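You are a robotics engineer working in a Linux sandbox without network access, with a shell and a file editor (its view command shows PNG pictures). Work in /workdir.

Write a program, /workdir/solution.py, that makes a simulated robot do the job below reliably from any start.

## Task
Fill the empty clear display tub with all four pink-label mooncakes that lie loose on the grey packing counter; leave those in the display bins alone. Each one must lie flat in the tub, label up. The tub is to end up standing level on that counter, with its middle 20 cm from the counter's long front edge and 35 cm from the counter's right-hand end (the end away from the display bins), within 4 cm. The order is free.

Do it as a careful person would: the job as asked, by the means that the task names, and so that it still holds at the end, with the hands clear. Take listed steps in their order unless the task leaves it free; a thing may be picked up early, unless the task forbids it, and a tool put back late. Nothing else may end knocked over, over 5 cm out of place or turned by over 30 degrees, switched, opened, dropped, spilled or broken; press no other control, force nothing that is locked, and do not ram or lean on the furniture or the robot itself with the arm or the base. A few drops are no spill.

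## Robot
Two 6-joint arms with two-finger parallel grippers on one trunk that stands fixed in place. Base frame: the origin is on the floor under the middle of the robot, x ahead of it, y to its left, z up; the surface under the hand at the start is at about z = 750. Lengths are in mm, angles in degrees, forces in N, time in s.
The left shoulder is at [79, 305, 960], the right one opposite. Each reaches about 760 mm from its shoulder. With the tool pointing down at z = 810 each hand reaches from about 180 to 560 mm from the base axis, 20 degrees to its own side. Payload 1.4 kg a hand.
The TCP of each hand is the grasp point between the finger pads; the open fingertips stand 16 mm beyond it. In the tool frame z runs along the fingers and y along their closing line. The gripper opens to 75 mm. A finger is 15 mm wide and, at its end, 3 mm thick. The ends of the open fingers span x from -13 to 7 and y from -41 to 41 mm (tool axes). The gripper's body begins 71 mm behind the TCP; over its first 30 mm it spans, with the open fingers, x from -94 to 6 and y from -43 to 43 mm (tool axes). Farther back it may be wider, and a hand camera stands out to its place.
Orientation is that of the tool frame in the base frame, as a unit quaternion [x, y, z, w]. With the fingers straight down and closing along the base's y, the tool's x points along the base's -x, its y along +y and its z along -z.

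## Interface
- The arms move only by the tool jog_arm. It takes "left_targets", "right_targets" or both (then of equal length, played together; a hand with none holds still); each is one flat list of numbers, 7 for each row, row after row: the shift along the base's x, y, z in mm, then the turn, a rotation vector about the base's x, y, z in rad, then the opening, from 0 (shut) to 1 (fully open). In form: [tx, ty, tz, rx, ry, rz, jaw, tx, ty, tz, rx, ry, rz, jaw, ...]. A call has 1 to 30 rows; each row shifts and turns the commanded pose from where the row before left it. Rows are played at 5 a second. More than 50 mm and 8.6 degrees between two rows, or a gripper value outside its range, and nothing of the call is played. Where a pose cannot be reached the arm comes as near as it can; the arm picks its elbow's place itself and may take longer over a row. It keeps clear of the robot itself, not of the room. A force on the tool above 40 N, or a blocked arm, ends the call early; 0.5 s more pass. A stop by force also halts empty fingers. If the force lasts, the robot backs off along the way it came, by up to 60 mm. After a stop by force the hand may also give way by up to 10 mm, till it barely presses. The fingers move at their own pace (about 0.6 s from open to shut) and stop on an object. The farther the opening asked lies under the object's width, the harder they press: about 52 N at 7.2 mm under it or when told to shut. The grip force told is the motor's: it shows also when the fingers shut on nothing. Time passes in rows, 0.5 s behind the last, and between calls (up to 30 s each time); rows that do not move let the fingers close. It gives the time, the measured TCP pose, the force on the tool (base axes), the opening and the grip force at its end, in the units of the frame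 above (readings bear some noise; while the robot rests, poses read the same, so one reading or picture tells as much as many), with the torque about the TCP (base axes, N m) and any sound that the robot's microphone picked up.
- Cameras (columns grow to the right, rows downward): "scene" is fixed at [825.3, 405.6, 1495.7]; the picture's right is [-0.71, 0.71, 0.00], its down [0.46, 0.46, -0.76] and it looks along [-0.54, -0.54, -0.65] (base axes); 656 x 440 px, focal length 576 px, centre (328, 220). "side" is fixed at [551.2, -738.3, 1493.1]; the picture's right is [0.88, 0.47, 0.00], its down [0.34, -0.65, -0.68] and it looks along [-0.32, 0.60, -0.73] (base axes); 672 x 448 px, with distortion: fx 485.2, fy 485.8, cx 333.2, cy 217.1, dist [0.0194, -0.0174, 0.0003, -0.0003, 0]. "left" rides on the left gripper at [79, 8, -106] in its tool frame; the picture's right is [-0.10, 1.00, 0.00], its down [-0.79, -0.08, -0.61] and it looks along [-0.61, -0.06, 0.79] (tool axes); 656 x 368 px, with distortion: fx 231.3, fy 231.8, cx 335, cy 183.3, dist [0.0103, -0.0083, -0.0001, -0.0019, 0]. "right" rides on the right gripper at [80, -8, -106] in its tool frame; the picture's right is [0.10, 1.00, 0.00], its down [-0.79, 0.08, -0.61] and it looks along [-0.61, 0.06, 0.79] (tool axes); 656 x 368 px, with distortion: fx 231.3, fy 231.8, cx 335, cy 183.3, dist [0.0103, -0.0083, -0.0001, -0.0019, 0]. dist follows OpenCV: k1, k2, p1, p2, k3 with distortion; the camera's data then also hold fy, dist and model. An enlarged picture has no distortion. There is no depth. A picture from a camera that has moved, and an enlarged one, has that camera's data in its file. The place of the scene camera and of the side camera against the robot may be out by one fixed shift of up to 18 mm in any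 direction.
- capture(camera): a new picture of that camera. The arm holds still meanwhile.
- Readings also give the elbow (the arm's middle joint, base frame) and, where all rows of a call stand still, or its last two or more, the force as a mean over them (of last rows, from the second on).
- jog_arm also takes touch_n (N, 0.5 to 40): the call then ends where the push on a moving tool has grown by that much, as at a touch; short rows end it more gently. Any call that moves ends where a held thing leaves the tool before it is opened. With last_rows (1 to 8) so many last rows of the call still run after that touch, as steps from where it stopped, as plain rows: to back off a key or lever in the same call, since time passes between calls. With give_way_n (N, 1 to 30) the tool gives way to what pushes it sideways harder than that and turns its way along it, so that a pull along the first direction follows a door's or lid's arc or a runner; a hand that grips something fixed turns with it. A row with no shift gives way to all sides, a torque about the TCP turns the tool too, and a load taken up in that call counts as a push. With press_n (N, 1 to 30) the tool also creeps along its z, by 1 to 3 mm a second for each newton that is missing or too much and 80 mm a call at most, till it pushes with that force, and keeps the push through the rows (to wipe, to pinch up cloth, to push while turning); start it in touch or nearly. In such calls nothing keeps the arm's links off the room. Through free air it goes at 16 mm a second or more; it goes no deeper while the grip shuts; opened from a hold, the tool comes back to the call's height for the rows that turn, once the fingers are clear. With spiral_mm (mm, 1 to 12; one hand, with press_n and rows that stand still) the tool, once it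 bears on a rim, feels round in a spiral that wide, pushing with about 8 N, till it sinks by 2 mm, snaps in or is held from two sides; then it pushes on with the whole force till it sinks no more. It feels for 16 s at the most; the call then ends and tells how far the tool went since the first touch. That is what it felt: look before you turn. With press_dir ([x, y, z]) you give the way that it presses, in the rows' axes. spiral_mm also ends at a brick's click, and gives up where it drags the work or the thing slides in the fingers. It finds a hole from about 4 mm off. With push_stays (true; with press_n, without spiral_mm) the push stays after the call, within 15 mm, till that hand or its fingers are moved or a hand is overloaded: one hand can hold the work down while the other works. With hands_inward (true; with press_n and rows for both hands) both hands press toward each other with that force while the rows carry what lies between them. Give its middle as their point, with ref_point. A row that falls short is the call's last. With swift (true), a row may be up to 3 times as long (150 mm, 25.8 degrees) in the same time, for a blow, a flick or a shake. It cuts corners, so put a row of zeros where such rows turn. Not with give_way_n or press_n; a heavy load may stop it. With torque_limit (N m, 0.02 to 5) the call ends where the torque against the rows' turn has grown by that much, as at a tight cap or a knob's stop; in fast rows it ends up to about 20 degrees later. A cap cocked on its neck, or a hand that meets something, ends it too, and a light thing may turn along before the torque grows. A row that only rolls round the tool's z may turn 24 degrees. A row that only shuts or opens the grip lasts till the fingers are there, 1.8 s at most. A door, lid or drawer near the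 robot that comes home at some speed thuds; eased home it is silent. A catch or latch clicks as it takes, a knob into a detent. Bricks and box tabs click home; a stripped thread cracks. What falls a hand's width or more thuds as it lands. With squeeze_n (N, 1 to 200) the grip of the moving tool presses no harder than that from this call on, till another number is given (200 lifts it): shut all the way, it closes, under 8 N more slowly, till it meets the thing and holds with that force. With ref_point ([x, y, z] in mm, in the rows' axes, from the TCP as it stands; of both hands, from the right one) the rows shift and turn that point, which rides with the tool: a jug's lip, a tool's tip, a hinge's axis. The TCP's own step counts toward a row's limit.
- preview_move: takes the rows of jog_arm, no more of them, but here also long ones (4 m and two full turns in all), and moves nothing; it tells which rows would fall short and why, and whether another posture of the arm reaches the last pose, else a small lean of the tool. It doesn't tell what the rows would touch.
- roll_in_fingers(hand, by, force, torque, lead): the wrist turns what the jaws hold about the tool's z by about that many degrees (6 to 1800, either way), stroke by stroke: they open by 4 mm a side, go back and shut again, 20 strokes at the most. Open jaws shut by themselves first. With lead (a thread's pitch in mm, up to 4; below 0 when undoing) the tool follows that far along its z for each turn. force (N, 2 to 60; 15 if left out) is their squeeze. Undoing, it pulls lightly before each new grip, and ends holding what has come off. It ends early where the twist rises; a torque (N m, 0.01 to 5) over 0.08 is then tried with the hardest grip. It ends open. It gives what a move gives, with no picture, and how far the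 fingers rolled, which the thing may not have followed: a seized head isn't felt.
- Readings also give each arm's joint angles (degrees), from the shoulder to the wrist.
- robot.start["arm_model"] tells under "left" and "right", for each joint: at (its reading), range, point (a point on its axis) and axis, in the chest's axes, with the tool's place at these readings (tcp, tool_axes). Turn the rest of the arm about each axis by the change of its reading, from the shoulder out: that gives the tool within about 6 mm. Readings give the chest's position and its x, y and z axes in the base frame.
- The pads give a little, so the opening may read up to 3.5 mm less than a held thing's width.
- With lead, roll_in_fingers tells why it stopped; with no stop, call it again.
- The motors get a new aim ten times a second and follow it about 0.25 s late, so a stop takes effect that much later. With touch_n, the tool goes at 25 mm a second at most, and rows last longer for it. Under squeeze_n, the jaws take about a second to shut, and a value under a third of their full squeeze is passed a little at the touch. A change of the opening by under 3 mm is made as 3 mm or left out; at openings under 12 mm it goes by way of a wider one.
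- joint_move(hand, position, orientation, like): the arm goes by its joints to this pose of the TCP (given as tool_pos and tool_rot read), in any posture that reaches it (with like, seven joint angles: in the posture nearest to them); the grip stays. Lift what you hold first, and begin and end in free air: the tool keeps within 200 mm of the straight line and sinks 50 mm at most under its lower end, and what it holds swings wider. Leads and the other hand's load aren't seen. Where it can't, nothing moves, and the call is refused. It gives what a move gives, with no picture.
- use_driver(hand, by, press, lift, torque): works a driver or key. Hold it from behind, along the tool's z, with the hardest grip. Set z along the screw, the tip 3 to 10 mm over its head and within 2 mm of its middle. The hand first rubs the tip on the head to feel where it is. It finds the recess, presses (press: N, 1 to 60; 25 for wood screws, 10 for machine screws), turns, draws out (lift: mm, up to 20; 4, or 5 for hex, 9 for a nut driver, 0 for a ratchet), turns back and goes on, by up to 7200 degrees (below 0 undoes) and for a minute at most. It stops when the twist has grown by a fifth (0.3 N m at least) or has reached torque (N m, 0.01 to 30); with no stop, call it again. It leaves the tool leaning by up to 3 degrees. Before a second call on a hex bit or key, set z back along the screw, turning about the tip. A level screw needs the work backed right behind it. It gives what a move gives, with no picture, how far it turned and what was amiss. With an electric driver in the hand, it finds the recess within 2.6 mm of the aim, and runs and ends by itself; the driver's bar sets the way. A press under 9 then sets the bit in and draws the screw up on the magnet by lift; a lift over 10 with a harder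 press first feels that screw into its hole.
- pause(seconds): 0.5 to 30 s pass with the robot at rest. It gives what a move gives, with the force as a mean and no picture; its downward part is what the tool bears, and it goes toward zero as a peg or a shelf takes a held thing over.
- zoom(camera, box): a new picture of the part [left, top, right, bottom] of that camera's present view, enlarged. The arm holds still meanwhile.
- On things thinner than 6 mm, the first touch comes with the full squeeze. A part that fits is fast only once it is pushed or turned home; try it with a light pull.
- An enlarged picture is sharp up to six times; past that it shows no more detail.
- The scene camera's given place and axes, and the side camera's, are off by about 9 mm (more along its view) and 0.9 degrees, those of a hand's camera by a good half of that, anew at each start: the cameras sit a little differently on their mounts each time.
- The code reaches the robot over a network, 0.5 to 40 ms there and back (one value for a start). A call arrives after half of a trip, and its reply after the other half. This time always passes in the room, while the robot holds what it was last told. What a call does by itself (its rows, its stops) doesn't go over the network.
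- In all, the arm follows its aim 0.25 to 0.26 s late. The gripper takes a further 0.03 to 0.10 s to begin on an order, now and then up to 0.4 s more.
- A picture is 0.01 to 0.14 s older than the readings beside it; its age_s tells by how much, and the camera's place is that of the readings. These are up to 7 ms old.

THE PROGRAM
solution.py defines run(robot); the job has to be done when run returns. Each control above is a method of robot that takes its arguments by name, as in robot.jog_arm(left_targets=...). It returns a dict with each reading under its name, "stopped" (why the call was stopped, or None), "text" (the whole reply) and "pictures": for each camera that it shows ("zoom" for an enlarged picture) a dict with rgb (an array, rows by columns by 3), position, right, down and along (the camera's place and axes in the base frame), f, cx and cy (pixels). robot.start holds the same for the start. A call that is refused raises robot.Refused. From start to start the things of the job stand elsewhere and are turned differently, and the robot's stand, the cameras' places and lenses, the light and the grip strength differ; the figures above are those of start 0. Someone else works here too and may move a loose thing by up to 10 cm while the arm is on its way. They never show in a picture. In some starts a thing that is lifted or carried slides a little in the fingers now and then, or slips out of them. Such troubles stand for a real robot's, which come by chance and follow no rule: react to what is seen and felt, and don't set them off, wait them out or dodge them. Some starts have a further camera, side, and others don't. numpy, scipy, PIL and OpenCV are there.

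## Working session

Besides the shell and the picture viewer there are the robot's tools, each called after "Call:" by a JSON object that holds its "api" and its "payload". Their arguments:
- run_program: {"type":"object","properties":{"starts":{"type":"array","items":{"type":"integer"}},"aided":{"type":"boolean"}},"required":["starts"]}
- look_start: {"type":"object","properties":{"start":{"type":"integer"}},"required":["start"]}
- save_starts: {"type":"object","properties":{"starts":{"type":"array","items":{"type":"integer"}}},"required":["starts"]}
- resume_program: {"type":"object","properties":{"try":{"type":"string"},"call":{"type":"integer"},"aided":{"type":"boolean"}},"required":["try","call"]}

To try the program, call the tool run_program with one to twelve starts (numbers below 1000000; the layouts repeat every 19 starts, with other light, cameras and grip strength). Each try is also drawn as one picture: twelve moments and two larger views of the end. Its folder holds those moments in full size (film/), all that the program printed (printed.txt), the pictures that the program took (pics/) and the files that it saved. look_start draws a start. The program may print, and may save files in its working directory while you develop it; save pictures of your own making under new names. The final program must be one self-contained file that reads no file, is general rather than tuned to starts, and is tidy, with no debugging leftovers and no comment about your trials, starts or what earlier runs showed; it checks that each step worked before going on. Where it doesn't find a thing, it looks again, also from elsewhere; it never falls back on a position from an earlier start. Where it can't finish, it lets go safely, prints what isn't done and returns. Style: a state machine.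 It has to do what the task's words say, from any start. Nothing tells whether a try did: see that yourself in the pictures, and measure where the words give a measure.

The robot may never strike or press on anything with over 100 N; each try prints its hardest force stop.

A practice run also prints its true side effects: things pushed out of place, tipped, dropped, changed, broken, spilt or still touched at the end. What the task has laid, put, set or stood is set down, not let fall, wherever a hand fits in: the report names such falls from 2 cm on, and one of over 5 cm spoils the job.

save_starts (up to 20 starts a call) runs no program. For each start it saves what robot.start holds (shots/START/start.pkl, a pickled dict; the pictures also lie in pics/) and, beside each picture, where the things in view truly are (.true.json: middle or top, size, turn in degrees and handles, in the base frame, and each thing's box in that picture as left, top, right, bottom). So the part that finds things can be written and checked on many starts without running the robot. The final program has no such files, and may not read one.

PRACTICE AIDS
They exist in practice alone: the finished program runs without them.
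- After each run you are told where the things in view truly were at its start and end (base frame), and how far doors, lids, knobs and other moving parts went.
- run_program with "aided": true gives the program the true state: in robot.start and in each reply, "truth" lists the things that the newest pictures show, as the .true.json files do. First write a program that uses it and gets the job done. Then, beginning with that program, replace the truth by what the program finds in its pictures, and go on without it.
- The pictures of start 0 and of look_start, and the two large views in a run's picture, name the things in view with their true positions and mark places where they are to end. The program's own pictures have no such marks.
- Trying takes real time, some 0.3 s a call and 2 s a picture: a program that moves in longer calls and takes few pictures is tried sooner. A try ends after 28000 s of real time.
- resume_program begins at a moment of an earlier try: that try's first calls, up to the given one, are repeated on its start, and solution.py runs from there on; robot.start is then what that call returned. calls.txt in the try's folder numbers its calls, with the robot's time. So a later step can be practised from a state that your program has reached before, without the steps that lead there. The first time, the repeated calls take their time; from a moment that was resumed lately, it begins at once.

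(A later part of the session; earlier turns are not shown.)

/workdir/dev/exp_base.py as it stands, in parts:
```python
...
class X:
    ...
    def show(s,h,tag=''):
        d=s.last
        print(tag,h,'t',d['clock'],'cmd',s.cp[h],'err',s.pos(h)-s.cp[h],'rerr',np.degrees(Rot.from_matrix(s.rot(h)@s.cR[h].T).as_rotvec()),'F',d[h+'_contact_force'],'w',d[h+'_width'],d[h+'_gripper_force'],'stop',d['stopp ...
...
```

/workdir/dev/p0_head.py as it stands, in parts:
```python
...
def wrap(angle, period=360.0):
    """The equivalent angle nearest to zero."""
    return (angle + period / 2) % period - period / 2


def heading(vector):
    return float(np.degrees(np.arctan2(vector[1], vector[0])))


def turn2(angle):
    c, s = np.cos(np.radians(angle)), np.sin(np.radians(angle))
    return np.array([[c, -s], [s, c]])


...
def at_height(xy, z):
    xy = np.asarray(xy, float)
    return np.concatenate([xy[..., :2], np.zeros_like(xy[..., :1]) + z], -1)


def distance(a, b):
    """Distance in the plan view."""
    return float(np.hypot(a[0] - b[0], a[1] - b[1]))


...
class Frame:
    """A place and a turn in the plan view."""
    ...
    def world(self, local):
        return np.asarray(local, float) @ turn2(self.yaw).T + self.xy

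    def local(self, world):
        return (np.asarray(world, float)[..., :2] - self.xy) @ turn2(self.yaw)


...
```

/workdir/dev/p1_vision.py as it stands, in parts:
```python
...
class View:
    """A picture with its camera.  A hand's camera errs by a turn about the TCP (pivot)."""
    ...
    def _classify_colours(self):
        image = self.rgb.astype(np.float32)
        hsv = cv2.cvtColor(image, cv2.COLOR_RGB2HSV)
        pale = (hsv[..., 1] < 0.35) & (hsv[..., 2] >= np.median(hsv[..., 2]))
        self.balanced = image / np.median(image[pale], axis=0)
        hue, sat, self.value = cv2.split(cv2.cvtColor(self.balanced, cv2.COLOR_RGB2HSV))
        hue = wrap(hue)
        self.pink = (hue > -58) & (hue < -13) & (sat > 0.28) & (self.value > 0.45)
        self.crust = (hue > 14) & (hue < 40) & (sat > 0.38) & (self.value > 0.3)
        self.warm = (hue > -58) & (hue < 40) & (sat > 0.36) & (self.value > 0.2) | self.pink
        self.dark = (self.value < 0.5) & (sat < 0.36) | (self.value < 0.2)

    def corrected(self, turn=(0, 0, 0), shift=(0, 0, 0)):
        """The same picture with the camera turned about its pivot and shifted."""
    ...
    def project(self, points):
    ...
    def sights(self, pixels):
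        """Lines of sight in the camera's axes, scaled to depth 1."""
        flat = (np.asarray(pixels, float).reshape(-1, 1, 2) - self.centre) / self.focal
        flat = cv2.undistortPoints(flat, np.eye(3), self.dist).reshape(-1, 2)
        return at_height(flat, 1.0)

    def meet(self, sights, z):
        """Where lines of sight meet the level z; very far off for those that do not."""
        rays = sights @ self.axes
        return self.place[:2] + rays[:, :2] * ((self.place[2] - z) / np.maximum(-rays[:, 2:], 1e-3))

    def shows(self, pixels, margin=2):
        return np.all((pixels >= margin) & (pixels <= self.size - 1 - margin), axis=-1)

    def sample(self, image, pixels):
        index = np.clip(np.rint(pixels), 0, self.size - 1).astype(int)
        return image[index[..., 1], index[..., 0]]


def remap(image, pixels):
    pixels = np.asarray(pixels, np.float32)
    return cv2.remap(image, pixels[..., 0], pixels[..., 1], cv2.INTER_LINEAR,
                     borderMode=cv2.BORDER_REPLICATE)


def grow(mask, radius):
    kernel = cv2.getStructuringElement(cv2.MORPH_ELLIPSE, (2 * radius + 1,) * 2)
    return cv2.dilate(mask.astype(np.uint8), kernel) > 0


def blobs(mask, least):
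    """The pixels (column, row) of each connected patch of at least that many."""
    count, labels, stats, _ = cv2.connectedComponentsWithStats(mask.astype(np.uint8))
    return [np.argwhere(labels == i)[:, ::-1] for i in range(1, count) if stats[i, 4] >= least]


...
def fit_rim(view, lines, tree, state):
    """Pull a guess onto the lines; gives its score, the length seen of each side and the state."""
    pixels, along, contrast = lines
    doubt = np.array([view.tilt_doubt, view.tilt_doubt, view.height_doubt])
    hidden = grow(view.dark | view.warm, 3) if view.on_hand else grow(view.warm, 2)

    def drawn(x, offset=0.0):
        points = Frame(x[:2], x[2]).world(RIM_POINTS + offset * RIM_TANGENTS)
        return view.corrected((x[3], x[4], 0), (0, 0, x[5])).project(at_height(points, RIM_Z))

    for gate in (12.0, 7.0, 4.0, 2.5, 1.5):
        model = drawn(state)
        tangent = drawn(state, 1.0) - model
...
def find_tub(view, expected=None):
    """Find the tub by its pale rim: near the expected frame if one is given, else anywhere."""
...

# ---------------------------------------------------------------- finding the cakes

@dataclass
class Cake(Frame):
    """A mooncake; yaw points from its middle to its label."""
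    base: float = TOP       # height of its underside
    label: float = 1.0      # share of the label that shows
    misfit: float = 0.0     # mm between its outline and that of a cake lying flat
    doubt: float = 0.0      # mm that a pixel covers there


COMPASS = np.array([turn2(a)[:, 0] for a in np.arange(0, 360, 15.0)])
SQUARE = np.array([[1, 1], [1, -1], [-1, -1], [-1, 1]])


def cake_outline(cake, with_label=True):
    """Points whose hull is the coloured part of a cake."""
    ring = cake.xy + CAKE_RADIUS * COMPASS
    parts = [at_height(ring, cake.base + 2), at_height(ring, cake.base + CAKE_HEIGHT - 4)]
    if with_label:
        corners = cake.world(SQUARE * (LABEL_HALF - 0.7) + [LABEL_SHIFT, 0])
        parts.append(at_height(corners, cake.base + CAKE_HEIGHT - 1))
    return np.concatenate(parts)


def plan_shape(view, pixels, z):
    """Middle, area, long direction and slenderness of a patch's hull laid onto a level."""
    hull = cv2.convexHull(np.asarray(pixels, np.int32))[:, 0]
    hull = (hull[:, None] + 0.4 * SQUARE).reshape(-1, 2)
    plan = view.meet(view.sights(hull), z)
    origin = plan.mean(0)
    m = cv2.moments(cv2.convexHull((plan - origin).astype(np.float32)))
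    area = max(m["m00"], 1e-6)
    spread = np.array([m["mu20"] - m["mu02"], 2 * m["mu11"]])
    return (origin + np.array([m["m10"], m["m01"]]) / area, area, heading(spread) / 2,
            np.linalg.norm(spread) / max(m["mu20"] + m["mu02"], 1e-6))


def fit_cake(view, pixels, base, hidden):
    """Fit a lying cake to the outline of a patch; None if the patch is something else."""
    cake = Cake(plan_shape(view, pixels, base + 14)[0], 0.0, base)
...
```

```bash
cd /workdir; python3 - <<'E'
s=open('dev/p1_vision.py').read()
i=s.index('# ---------------------------------------------------------------- finding the cakes')
s=s[:i]+'''# ---------------------------------------------------------------- finding the cakes

@dataclass
class Cake(Frame):
    """A mooncake; yaw points from its middle to its label."""
    base: float = TOP       # height of its underside
    label: float = 1.0      # share of the label that shows
    misfit: float = 0.0     # how far its outline is from that of a cake lying flat
    doubt: float = 0.0      # how far its place may be off
    whole: bool = True      # nothing hides a part of it


COMPASS = np.array([turn2(a)[:, 0] for a in np.arange(0, 360, 15.0)])
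SQUARE = np.array([[1, 1], [1, -1], [-1, -1], [-1, 1]])


def cake_outline(cake, with_label=True):
    """Points whose hull is the coloured part of a cake."""
    ring = cake.xy + CAKE_RADIUS * COMPASS
    parts = [at_height(ring, cake.base + 4), at_height(ring, cake.base + CAKE_HEIGHT - 4)]
    if with_label:
        corners = cake.world(SQUARE * (LABEL_HALF - 0.7) + [LABEL_SHIFT, 0])
        parts.append(at_height(corners, cake.base + CAKE_HEIGHT - 1))
    return np.concatenate(parts)


def plan_shape(view, pixels, z):
    """Middle, area, long direction and slenderness of a patch's hull laid onto a level."""
    hull = cv2.convexHull(np.asarray(pixels, np.int32))[:, 0]
    plan = view.meet(view.sights((hull[:, None] + 0.4 * SQUARE).reshape(-1, 2)), z)
    origin = plan.mean(0)
    m = cv2.moments(cv2.convexHull((plan - origin).astype(np.float32)))
    area = max(m["m00"], 1e-6)
    spread = np.array([m["mu20"] - m["mu02"], 2 * m["mu11"]])
    return (origin + np.array([m["m10"], m["m01"]]) / area, area, heading(spread) / 2,
            np.linalg.norm(spread) / max(m["mu20"] + m["mu02"], 1e-6))


def fit_cake(view, pixels, base, leeway):
    """Fit a lying cake to the outline of a patch; None if the patch is something else."""
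    ray = view.sights(pixels.mean(0))[0] @ view.axes
    depth = (base + 13 - view.place[2]) / min(ray[2], -0.1)
    cake = Cake((view.place + depth * ray)[:2], 0.0, base, label=0.0)
    scale = view.focal[0] / max(depth, 40.0)
    reach = pixels @ COMPASS.T
    extent, tips = reach.max(0), pixels[reach.argmax(0)]
    free = view.shows(tips) & ~view.sample(view.robot, tips)
    label = pixels[view.sample(view.pink, pixels)]
    labelled = len(label) >= max(8, 0.02 * len(pixels))
    if free.sum() < 11 or scale < 0.25:
        return None

    def misfit(x):
        outline = view.project(cake_outline(Cake(x[:2], cake.yaw, x[2]), labelled))
        error = ((outline @ COMPASS.T).max(0) - extent - x[3])[free]
        return np.r_[error / (0.6 + 0.6 * scale), (x[2] - base) / leeway, (x[3] - 0.6) / 0.8]

    for _ in range(2):
        if labelled:
            middle, area, direction, slender = plan_shape(view, label, cake.base + CAKE_HEIGHT - 1)
            cake.label = area / (4 * LABEL_HALF.prod())
            cake.yaw = heading(middle - cake.xy)
            if slender > 0.4 and 0.6 < cake.label < 1.5:
                cake.yaw += wrap(direction + 90 - cake.yaw, 180)
        fit = least_squares(misfit, np.r_[cake.xy, cake.base, 0.6], f_scale=2.0, loss="soft_l1")
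        cake.xy, cake.base = fit.x[:2], fit.x[2]
    cake.misfit = float(np.sqrt(np.sum(fit.fun ** 2) / free.sum()))
    cake.whole = bool(free.sum() > 20)
    cake.doubt = (1 + cake.misfit) * np.linalg.norm(ray) / max(-ray[2], 0.3) / scale
    cake.doubt *= 1 if cake.whole else 2
    return cake if cake.misfit < (4.0 if labelled else 1.6) else None


def split_patch(view, patch, base):
    """Share a patch out among its labels, as cakes close together can run into one."""
    alone = np.zeros(view.pink.shape, bool)
    alone[patch[:, 1], patch[:, 0]] = True
    plan = view.meet(view.sights(patch), base + 15)
    seeds = []
    for label in blobs(grow(alone & view.pink, 1), 20):
        middle, area, _, _ = plan_shape(view, label, base + CAKE_HEIGHT)
        if area > 2 * LABEL_HALF.prod() and all(distance(middle, seed) > 38 for seed in seeds):
            seeds.append(middle)
    if len(seeds) < 2:
        return [patch]
    for _ in range(6):
        owner = cKDTree(seeds).query(plan)[1]
        seeds = [plan[owner == i].mean(0) for i in np.unique(owner)]
    return [patch[owner == i] for i in np.unique(owner)]


def find_cakes(view, base=TOP, leeway=2.0):
    """All that looks like a mooncake whose underside is within about leeway of that height."""
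    mask = grow(view.pink | view.crust, 2) & view.warm
    mask = cv2.morphologyEx(mask.astype(np.uint8), cv2.MORPH_OPEN, np.ones((3, 3), np.uint8)) > 0
    mask = grow(mask, 1) & view.warm
    cakes = []
    for patch in blobs(grow(mask, 2), 80):
        patch = patch[view.sample(mask, patch)]
        crust, pink = (view.sample(colour, patch).mean() for colour in (view.crust, view.pink))
        if crust > 0.15 and crust + pink > 0.7:
            cakes += [fit_cake(view, part, base, leeway) for part in split_patch(view, patch, base)]
    return [cake for cake in cakes if cake is not None]


# ---------------------------------------------------------------- the fingers, the counter

def camera_shift(views, position, rotation, opening):
    """How a hand's camera sits off its given place (tool axes), by where its fingertips show.

    The views are from different places; the last one is of the given pose of the tool.
    """
    view = views[-1]
    tips = position + np.array([[7.0, side * (opening / 2 + 1.3), 16.0] for side in (-1, 1)]) @ rotation.T
    light = cv2.GaussianBlur(np.max([v.value for v in views], axis=0), (0, 0), 0.7)
    seen = []
    for column, row in np.rint(view.project(tips)).astype(int):
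        window = light[row - 35:row + 50, column - 35:column + 35]
        level = 0.65 * np.percentile(window, 5) + 0.35 * np.percentile(window, 70)
        fingers = [b for b in blobs(window < level, 40) if b[:, 1].max() == len(window) - 1]
        if not fingers:
            return None
        finger = max(fingers, key=len)
        top = finger[:, 1].min()
        if top < 2:
            return None
        seen.append([column - 35 + finger[finger[:, 1] <= top + 2, 0].mean(), row - 35 + top - 1.0])
    fit = least_squares(lambda x: (view.corrected(shift=x).project(tips) - seen).ravel(), np.zeros(3))
    return fit.x @ rotation if np.abs(fit.fun).max() < 3 and np.abs(fit.x).max() < 25 else None


def plan_picture(view, points):
    """What the view shows at points of the counter's top: colours, and which are not hidden."""
    pixels = view.project(at_height(points, TOP))
    shown = view.shows(pixels)
    if view.on_hand:
        shown &= ~view.sample(view.own_hand, pixels)
    return remap(cv2.GaussianBlur(view.balanced, (0, 0), 0.8), pixels), shown


def tint(colours, reference):
    """How far colours differ from a reference, brightness aside."""
    ratio = np.log(np.maximum(colours, 0.02) / reference)
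    return ratio.max(-1) - ratio.min(-1)


def find_counter(view, tub):
    """The counter's front edge and right-hand end, from its black front strip.

    Gives a frame on the front edge, x into the counter and y along the edge to the left,
    and whether its origin is the corner; None if the strip does not show.
    """
    xs, ys = np.arange(-450, 0, 2.0), np.arange(-1000, 500, 3.0)
    ring, shown = plan_picture(view, tub.world(np.arange(20, 220, 10)[:, None, None] * COMPASS))
    if shown.sum() < 20:
        return None
    reference = np.median(ring[shown], axis=0)

    def strip_marks(frame):
        colours, shown = plan_picture(view, frame.world(np.dstack(np.meshgrid(xs, ys))))
        light = colours.mean(2) / reference.mean()
        top = (light > 0.55) & (tint(colours, reference) < 0.14) & shown
        marks = (light < 0.5 * np.roll(light, -7, 1)) & shown & np.roll(top, -7, 1) & np.roll(top, -11, 1)
        return marks, light, shown

    def best_line(yaws):
        counts = [strip_marks(Frame(tub.xy, yaw))[0].sum(0) for yaw in yaws]
        counts = cv2.blur(np.array(counts, np.float32), (5, 1))
        row, column = np.unravel_index(np.argmax(counts), counts.shape)
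        return yaws[row], column

    yaw, _ = best_line(np.arange(-14, 14.1, 2.0))
    yaw, column = best_line(yaw + np.arange(-1.5, 1.6, 0.25))
    marks, light, shown = strip_marks(Frame(tub.xy, yaw))
    if not 6 <= column < len(xs) - 16:
        return None
    on_strip = marks[:, column - 2:column + 3].any(1)
    if on_strip.sum() < 45:
        return None
    profile = np.median(light[on_strip, column:column + 12], axis=0)
    inner = np.interp((profile[0] + profile[-1]) / 2, np.maximum.accumulate(profile), xs[column:column + 12])
    runs = np.flatnonzero(np.convolve(on_strip, np.ones(6), "valid") == 6)
    if not len(runs):
        return None
    end = runs[0]
    beyond = slice(max(end - 12, 0), max(end - 2, 0))
    is_corner = bool(end > 12 and shown[beyond, column:column + 12].all()
                     and np.median(light[beyond, column]) > 0.35)
    return Frame(Frame(tub.xy, yaw).world([inner - STRIP, ys[end] - 1.5]), yaw), is_corner
'''
s=s.replace('''        self.dark = (self.value < 0.5) & (sat < 0.36) | (self.value < 0.2)
''','''        dark = ((self.value < 0.47) & (sat < 0.36) | (self.value < 0.2)).astype(np.uint8)
        dark = cv2.morphologyEx(dark, cv2.MORPH_OPEN, np.ones((5, 5), np.uint8))
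        self.robot = grow(dark, 3)
        labels = cv2.connectedComponents(dark)[1]
        self.own_hand = grow(np.isin(labels, labels[-1][dark[-1] > 0]), 5)
        self.own_hand[:int(0.35 * len(dark))] = False
''').replace("hidden = grow(view.dark | view.warm, 3) if view.on_hand else grow(view.warm, 2)","hidden = grow(view.warm, 2) | view.robot")
open('dev/p1_vision.py','w').write(s)
E
cat > dev/t_vis.py <<'E'
import sys,pickle,json,time
import numpy as np
src=''.join(open(f'dev/{f}.py').read() for f in('p0_head','p1_vision')); exec(src)
np.set_printoptions(precision=1,suppress=True,linewidth=200)
E={c:[] for c in('scene','side','right','left')};SH={h:[] for h in HANDS};CO=[]
for s in map(int,sys.argv[1:]):
    d=pickle.load(open(f'shots/{s}/start.pkl','rb'))
    th=[t for c in d['pictures'] for t in json.load(open(f'shots/{s}/pics/000_{c}.true.json'))['things']]
    T=[Frame(np.array(t['centre'][:2]),t['yaw']) for t in th if t['name']=='clear display tub' and 'centre' in t][0]
    top=[np.array(t['top'][:2])-[400,785] for t in th if t['name']=='packing counter'][0]
    K={tuple(t['centre']):t['yaw'] for t in th if t['name']=='mooncake'}
    exp=None;o=f'{s}'
    for c in ('scene','side','right','left'):
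        if c not in d['pictures']: continue
        v=View(d['pictures'][c],d[c+'_tool_pos'] if c in HANDS else None)
        if c in HANDS:
            R=Rotation.from_quat(d[c+'_tool_rot']).as_matrix()
            sh=camera_shift([v],np.array(d[c+'_tool_pos']),R,d[c+'_width'])
            if sh is None: o+=' NOTIP'
            else: SH[c].append(sh); v.place=v.place+R@sh
        r=find_tub(v,exp if c in HANDS else None)
        if r is None: print(s,c,'NONE'); continue
        if c=='scene': exp=r.tub
        dy=wrap(r.tub.yaw-T.yaw,180)
        F=Frame(r.tub.xy,T.yaw+dy)
        ks=find_cakes(r.view);o+=f' |{c[:2]} n{len(ks)}'
        for k in ks:
            p=T.world(F.local(k.xy)); q=min(K,key=lambda q:distance(p,q))
            E[c].append([distance(p,q),abs(wrap(k.yaw-dy-K[q])),k.base-750,k.label,k.misfit,k.doubt])
            if distance(p,q)>25: o+=f' BAD{np.array(E[c][-1])}'
        co=find_counter(r.view,r.tub)
        if co is None: o+=' -'
        else:
            e=T.world(F.local(co[0].xy))-top; a=co[0].yaw-dy
            if co[1]: o+=f' C{e}'; CO.append(e)
            else: o+=f' e{e[0]+np.tan(np.radians(a))*(e[1]+top[1]-T.xy[1]):.0f}'
    print(o)
for c in E: a=np.array(E[c]); print(c,len(a),np.median(a,0),np.percentile(a,90,0))
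for h in SH: print(h,np.mean(SH[h],0),np.std(SH[h],0))
print(np.median(CO,0),np.std(CO,0))
E
time python3 dev/t_vis.py $(seq 0 18)
```

```text
0 |sc n4 C[2.6 1.5] |si n4 e3 |ri n4 e4 |le n3 BAD[51.3  2.4  0.6  1.2  0.6  4.4] BAD[34.   0.5  0.8  1.2  0.9  6.6] BAD[46.7  6.7 -0.2  1.3  0.8  6.1] -
1 |sc n5 BAD[427.3   7.   -0.2   0.    1.5   8.4] C[-4.9 -1.9] |si n4 e3 |ri n4 e4 |le n3 e2
2 |sc n4 e4 |si n5 BAD[305.3 176.9   0.    0.    1.6  10.3] C[ -61.6 -125. ] |ri n3 e2 |le n2 C[  5.1 646.7]
3 |sc n4 C[3.2 1.9] |si n4 e5 |ri n3 e3 |le n3 e3
4 |sc n4 C[ 1.2 -0.9] |si n4 C[ 3.1 -2. ] |ri n4 e2 |le n4 e5
5 |sc n4 C[3.5 0. ] |si n4 e5 |ri n4 - |le n3 e3
6 |sc n4 C[8.8 0.1] |si n4 - |ri n3 e3 |le n4 e2
7 |sc n4 e5 |si n4 C[1.7 2.9] |ri n3 e3 |le n4 e2
8 |sc n4 C[5.8 1. ] |si n4 C[ 4.8 -1.7] |ri n3 e3 |le n2 e1
9 |sc n4 C[9.9 1.4] |si n4 C[ 7.1 -4. ] |ri n3 - |le n3 e3
10 |sc n4 e4 |si n4 e39 |ri n3 e4 |le n3 -
11 |sc n4 C[5.  4.5] |si n4 e6 |ri n3 e3 |le n4 e3
12 |sc n4 e5 |si n4 - |ri n4 e3 |le n4 e2
13 |sc n4 C[ 5.3 -2.5] |si n4 e2 |ri n4 e3 |le n2 e3
14 |sc n4 C[6.3 4.8] |si n4 C[  9.3 -16.1] |ri n3 e3 |le n3 e3
15 |sc n4 C[2.7 3.4] |si n4 e5 |ri n4 e4 |le n4 e2
16 |sc n4 e4 |si n5 BAD[506.7 168.5   0.1   0.    1.4   8.5] C[2. 3.] |ri n3 e3 |le n1 e1
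17 |sc n4 C[ 7.6 -3.3] |si n5 BAD[379.2 155.8   0.1   0.    1.5   9.5] C[  13.3 -240.2] |ri n4 - |le n3 e3
18 |sc n4 e4 |si n4 e5 |ri n4 - |le n2 e4
scene 77 [ 3.3  1.7 -0.   1.   0.5  3.8] [5.3 5.1 0.  1.1 0.9 6.9]
side 79 [ 3.4  1.4 -0.   0.9  0.5  4.1] [7.5 7.6 0.  1.1 1.3 9.5]
right 66 [ 1.8  2.1 -0.2  1.   0.6  4.7] [4.9 5.2 0.1 1.1 1.1 7.7]
left 57 [ 3.   2.4 -0.1  1.   0.5  4.4] [10.8 38.8  0.2  1.1  1.6 12.4]
left [0.8 1.  2.1] [4.9 3.6 5.8]
right [-1.   0.7  3.3] [3.8 2.5 5.3]
[4.9 0. ] [ 14.3 149. ]
real	1m20.052s
user	1m20.781s
sys	0m1.492s
```

```bash
cd /workdir && ls . dev runs && cat dev/p0_head.py && cat dev/exp_base.py
```

```text
.:
dev
mont.py
pics
runs
shots
solution.py
start0
summ.py
tile.py
tmp

dev:
col.py
exp_base.py
kin0.py
meas.py
ortho.py
p0_head.py
p1_vision.py
t_vis.py
truecam.py

runs:
002_start2
003_start0
004_start0
005_start0
006_start0
007_start0
008_start2
"""Fill the clear display tub with the four loose mooncakes and stand it at its place.

The program is a state machine (class Job).  It maps the counter from all
cameras, steers each grip and each release by the hand's own camera, and
finally slides the tub to its place, measured from the counter's corner.
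Lengths are in mm, angles in degrees, forces in N.
"""
import copy
from dataclasses import dataclass, field

import cv2
import numpy as np
from scipy.optimize import least_squares
from scipy.spatial import cKDTree
from scipy.spatial.transform import Rotation

# The job
CAKE_COUNT = 4
GOAL_FROM_FRONT = 200.0
GOAL_FROM_END = 350.0

# The things
TOP = 750.0                             # height of the counter
STRIP = 12.0                            # width of its black front strip
RIM_HALF = np.array([154.0, 131.5])     # half length and half width of the tub's rim
RIM_Z = TOP + 73.5
TUB_FLOOR = TOP + 4.0
CAKE_RADIUS = 25.0
CAKE_HEIGHT = 25.0
WRAP_HALF = np.array([42.0, 30.5])      # half length and half width of the wrapper
LABEL_HALF = np.array([11.0, 23.0])
LABEL_SHIFT = 15.0                      # from the cake's middle, along the wrapper

HANDS = ("left", "right")
UP = np.array([0.0, 0.0, 1.0])


# ---------------------------------------------------------------- geometry

def wrap(angle, period=360.0):
    """The equivalent angle nearest to zero."""
    return (angle + period / 2) % period - period / 2


def heading(vector):
    return float(np.degrees(np.arctan2(vector[1], vector[0])))


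def turn2(angle):
    c, s = np.cos(np.radians(angle)), np.sin(np.radians(angle))
    return np.array([[c, -s], [s, c]])


def turn3(degrees):
    return Rotation.from_rotvec(np.radians(degrees)).as_matrix()


def at_height(xy, z):
    xy = np.asarray(xy, float)
    return np.concatenate([xy[..., :2], np.zeros_like(xy[..., :1]) + z], -1)


def distance(a, b):
    """Distance in the plan view."""
    return float(np.hypot(a[0] - b[0], a[1] - b[1]))


@dataclass
class Frame:
    """A place and a turn in the plan view."""
    xy: np.ndarray
    yaw: float

    def world(self, local):
        return np.asarray(local, float) @ turn2(self.yaw).T + self.xy

    def local(self, world):
        return (np.asarray(world, float)[..., :2] - self.xy) @ turn2(self.yaw)


def box_distance(frame, half, points):
    """Signed plan distance of points from a rectangle's outline, negative inside."""
    over = np.abs(frame.local(points)) - half
    return np.linalg.norm(np.maximum(over, 0), axis=-1) + np.minimum(over.max(-1), 0)


import numpy as np, pickle, cv2
from scipy.spatial.transform import Rotation as Rot
np.set_printoptions(precision=1, suppress=True, linewidth=200)
DOWN=np.array([[-1,0,0],[0,1,0],[0,0,-1.]])
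def ori(yaw,tilt=0):
    return Rot.from_euler('z',yaw,degrees=True).as_matrix()@Rot.from_euler('y',-tilt,degrees=True).as_matrix()@DOWN
class X:
    def __init__(s,robot):
        s.r=robot; s.last=robot.start; s.log=[]
        s.cp={h:np.array(robot.start[h+'_tool_pos'],float) for h in('left','right')}
        s.cR={h:Rot.from_quat(robot.start[h+'_tool_rot']).as_matrix() for h in('left','right')}
        s.jaw={'left':1,'right':1}
        s.log.append(('start',robot.start))
    def pos(s,h): return np.array(s.last[h+'_tool_pos'])
    def rot(s,h): return Rot.from_quat(s.last[h+'_tool_rot']).as_matrix()
    def show(s,h,tag=''):
        d=s.last
        print(tag,h,'t',d['clock'],'cmd',s.cp[h],'err',s.pos(h)-s.cp[h],'rerr',np.degrees(Rot.from_matrix(s.rot(h)@s.cR[h].T).as_rotvec()),'F',d[h+'_contact_force'],'w',d[h+'_width'],d[h+'_gripper_force'],'stop',d['stopped'],'q',d[h+'_joint angles'])
    def go(s,h,p=None,R=None,jaw=None,step=30,still=0,tag='',**kw):
        p=s.cp[h] if p is None else np.array(p,float); R=s.cR[h] if R is None else R
        if jaw is not None: s.jaw[h]=jaw
        dp=p-s.cp[h]; rv=Rot.from_matrix(R@s.cR[h].T).as_rotvec()
        n=int(max(1,np.ceil(np.linalg.norm(dp)/step),np.ceil(np.degrees(np.linalg.norm(rv))/7)))
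        rows=[[*(dp/n),*(rv/n),s.jaw[h]]]*n+[[0]*6+[s.jaw[h]]]*still
        while rows:
            s.last=s.r.jog_arm(**{h+'_targets':[float(v) for r in rows[:30] for v in r]},**kw); rows=rows[30:]
            if s.last['stopped']: break
        s.cp[h]=p; s.cR[h]=R
        s.show(h,tag); s.log.append((tag,s.last))
        return s.last
    def cap(s,c,tag=''):
        d=s.r.capture(camera=c); s.log.append((tag,d)); return d
    def save(s): pickle.dump(s.log,open('log.pkl','wb'))
def things(d,name): return [t for t in d['truth'] if t['name']==name and 'centre' in t]
def near(d,p):
    ts=things(d,'mooncake'); t=min(ts,key=lambda t:np.linalg.norm(np.array(t['centre'][:2])-p[:2])); t=dict(t)
    if 'yaw' not in t:
        k=np.array(t['corners']); e1=k[0]-k[1]+k[3]-k[2]; e2=k[0]-k[3]+k[1]-k[2]
        e=e1 if np.linalg.norm(e1)>np.linalg.norm(e2) else e2
        t['yaw']=float(np.degrees(np.arctan2(e[1],e[0])))
    t['yaw']=(t['yaw']+90)%180-90
    return t
```

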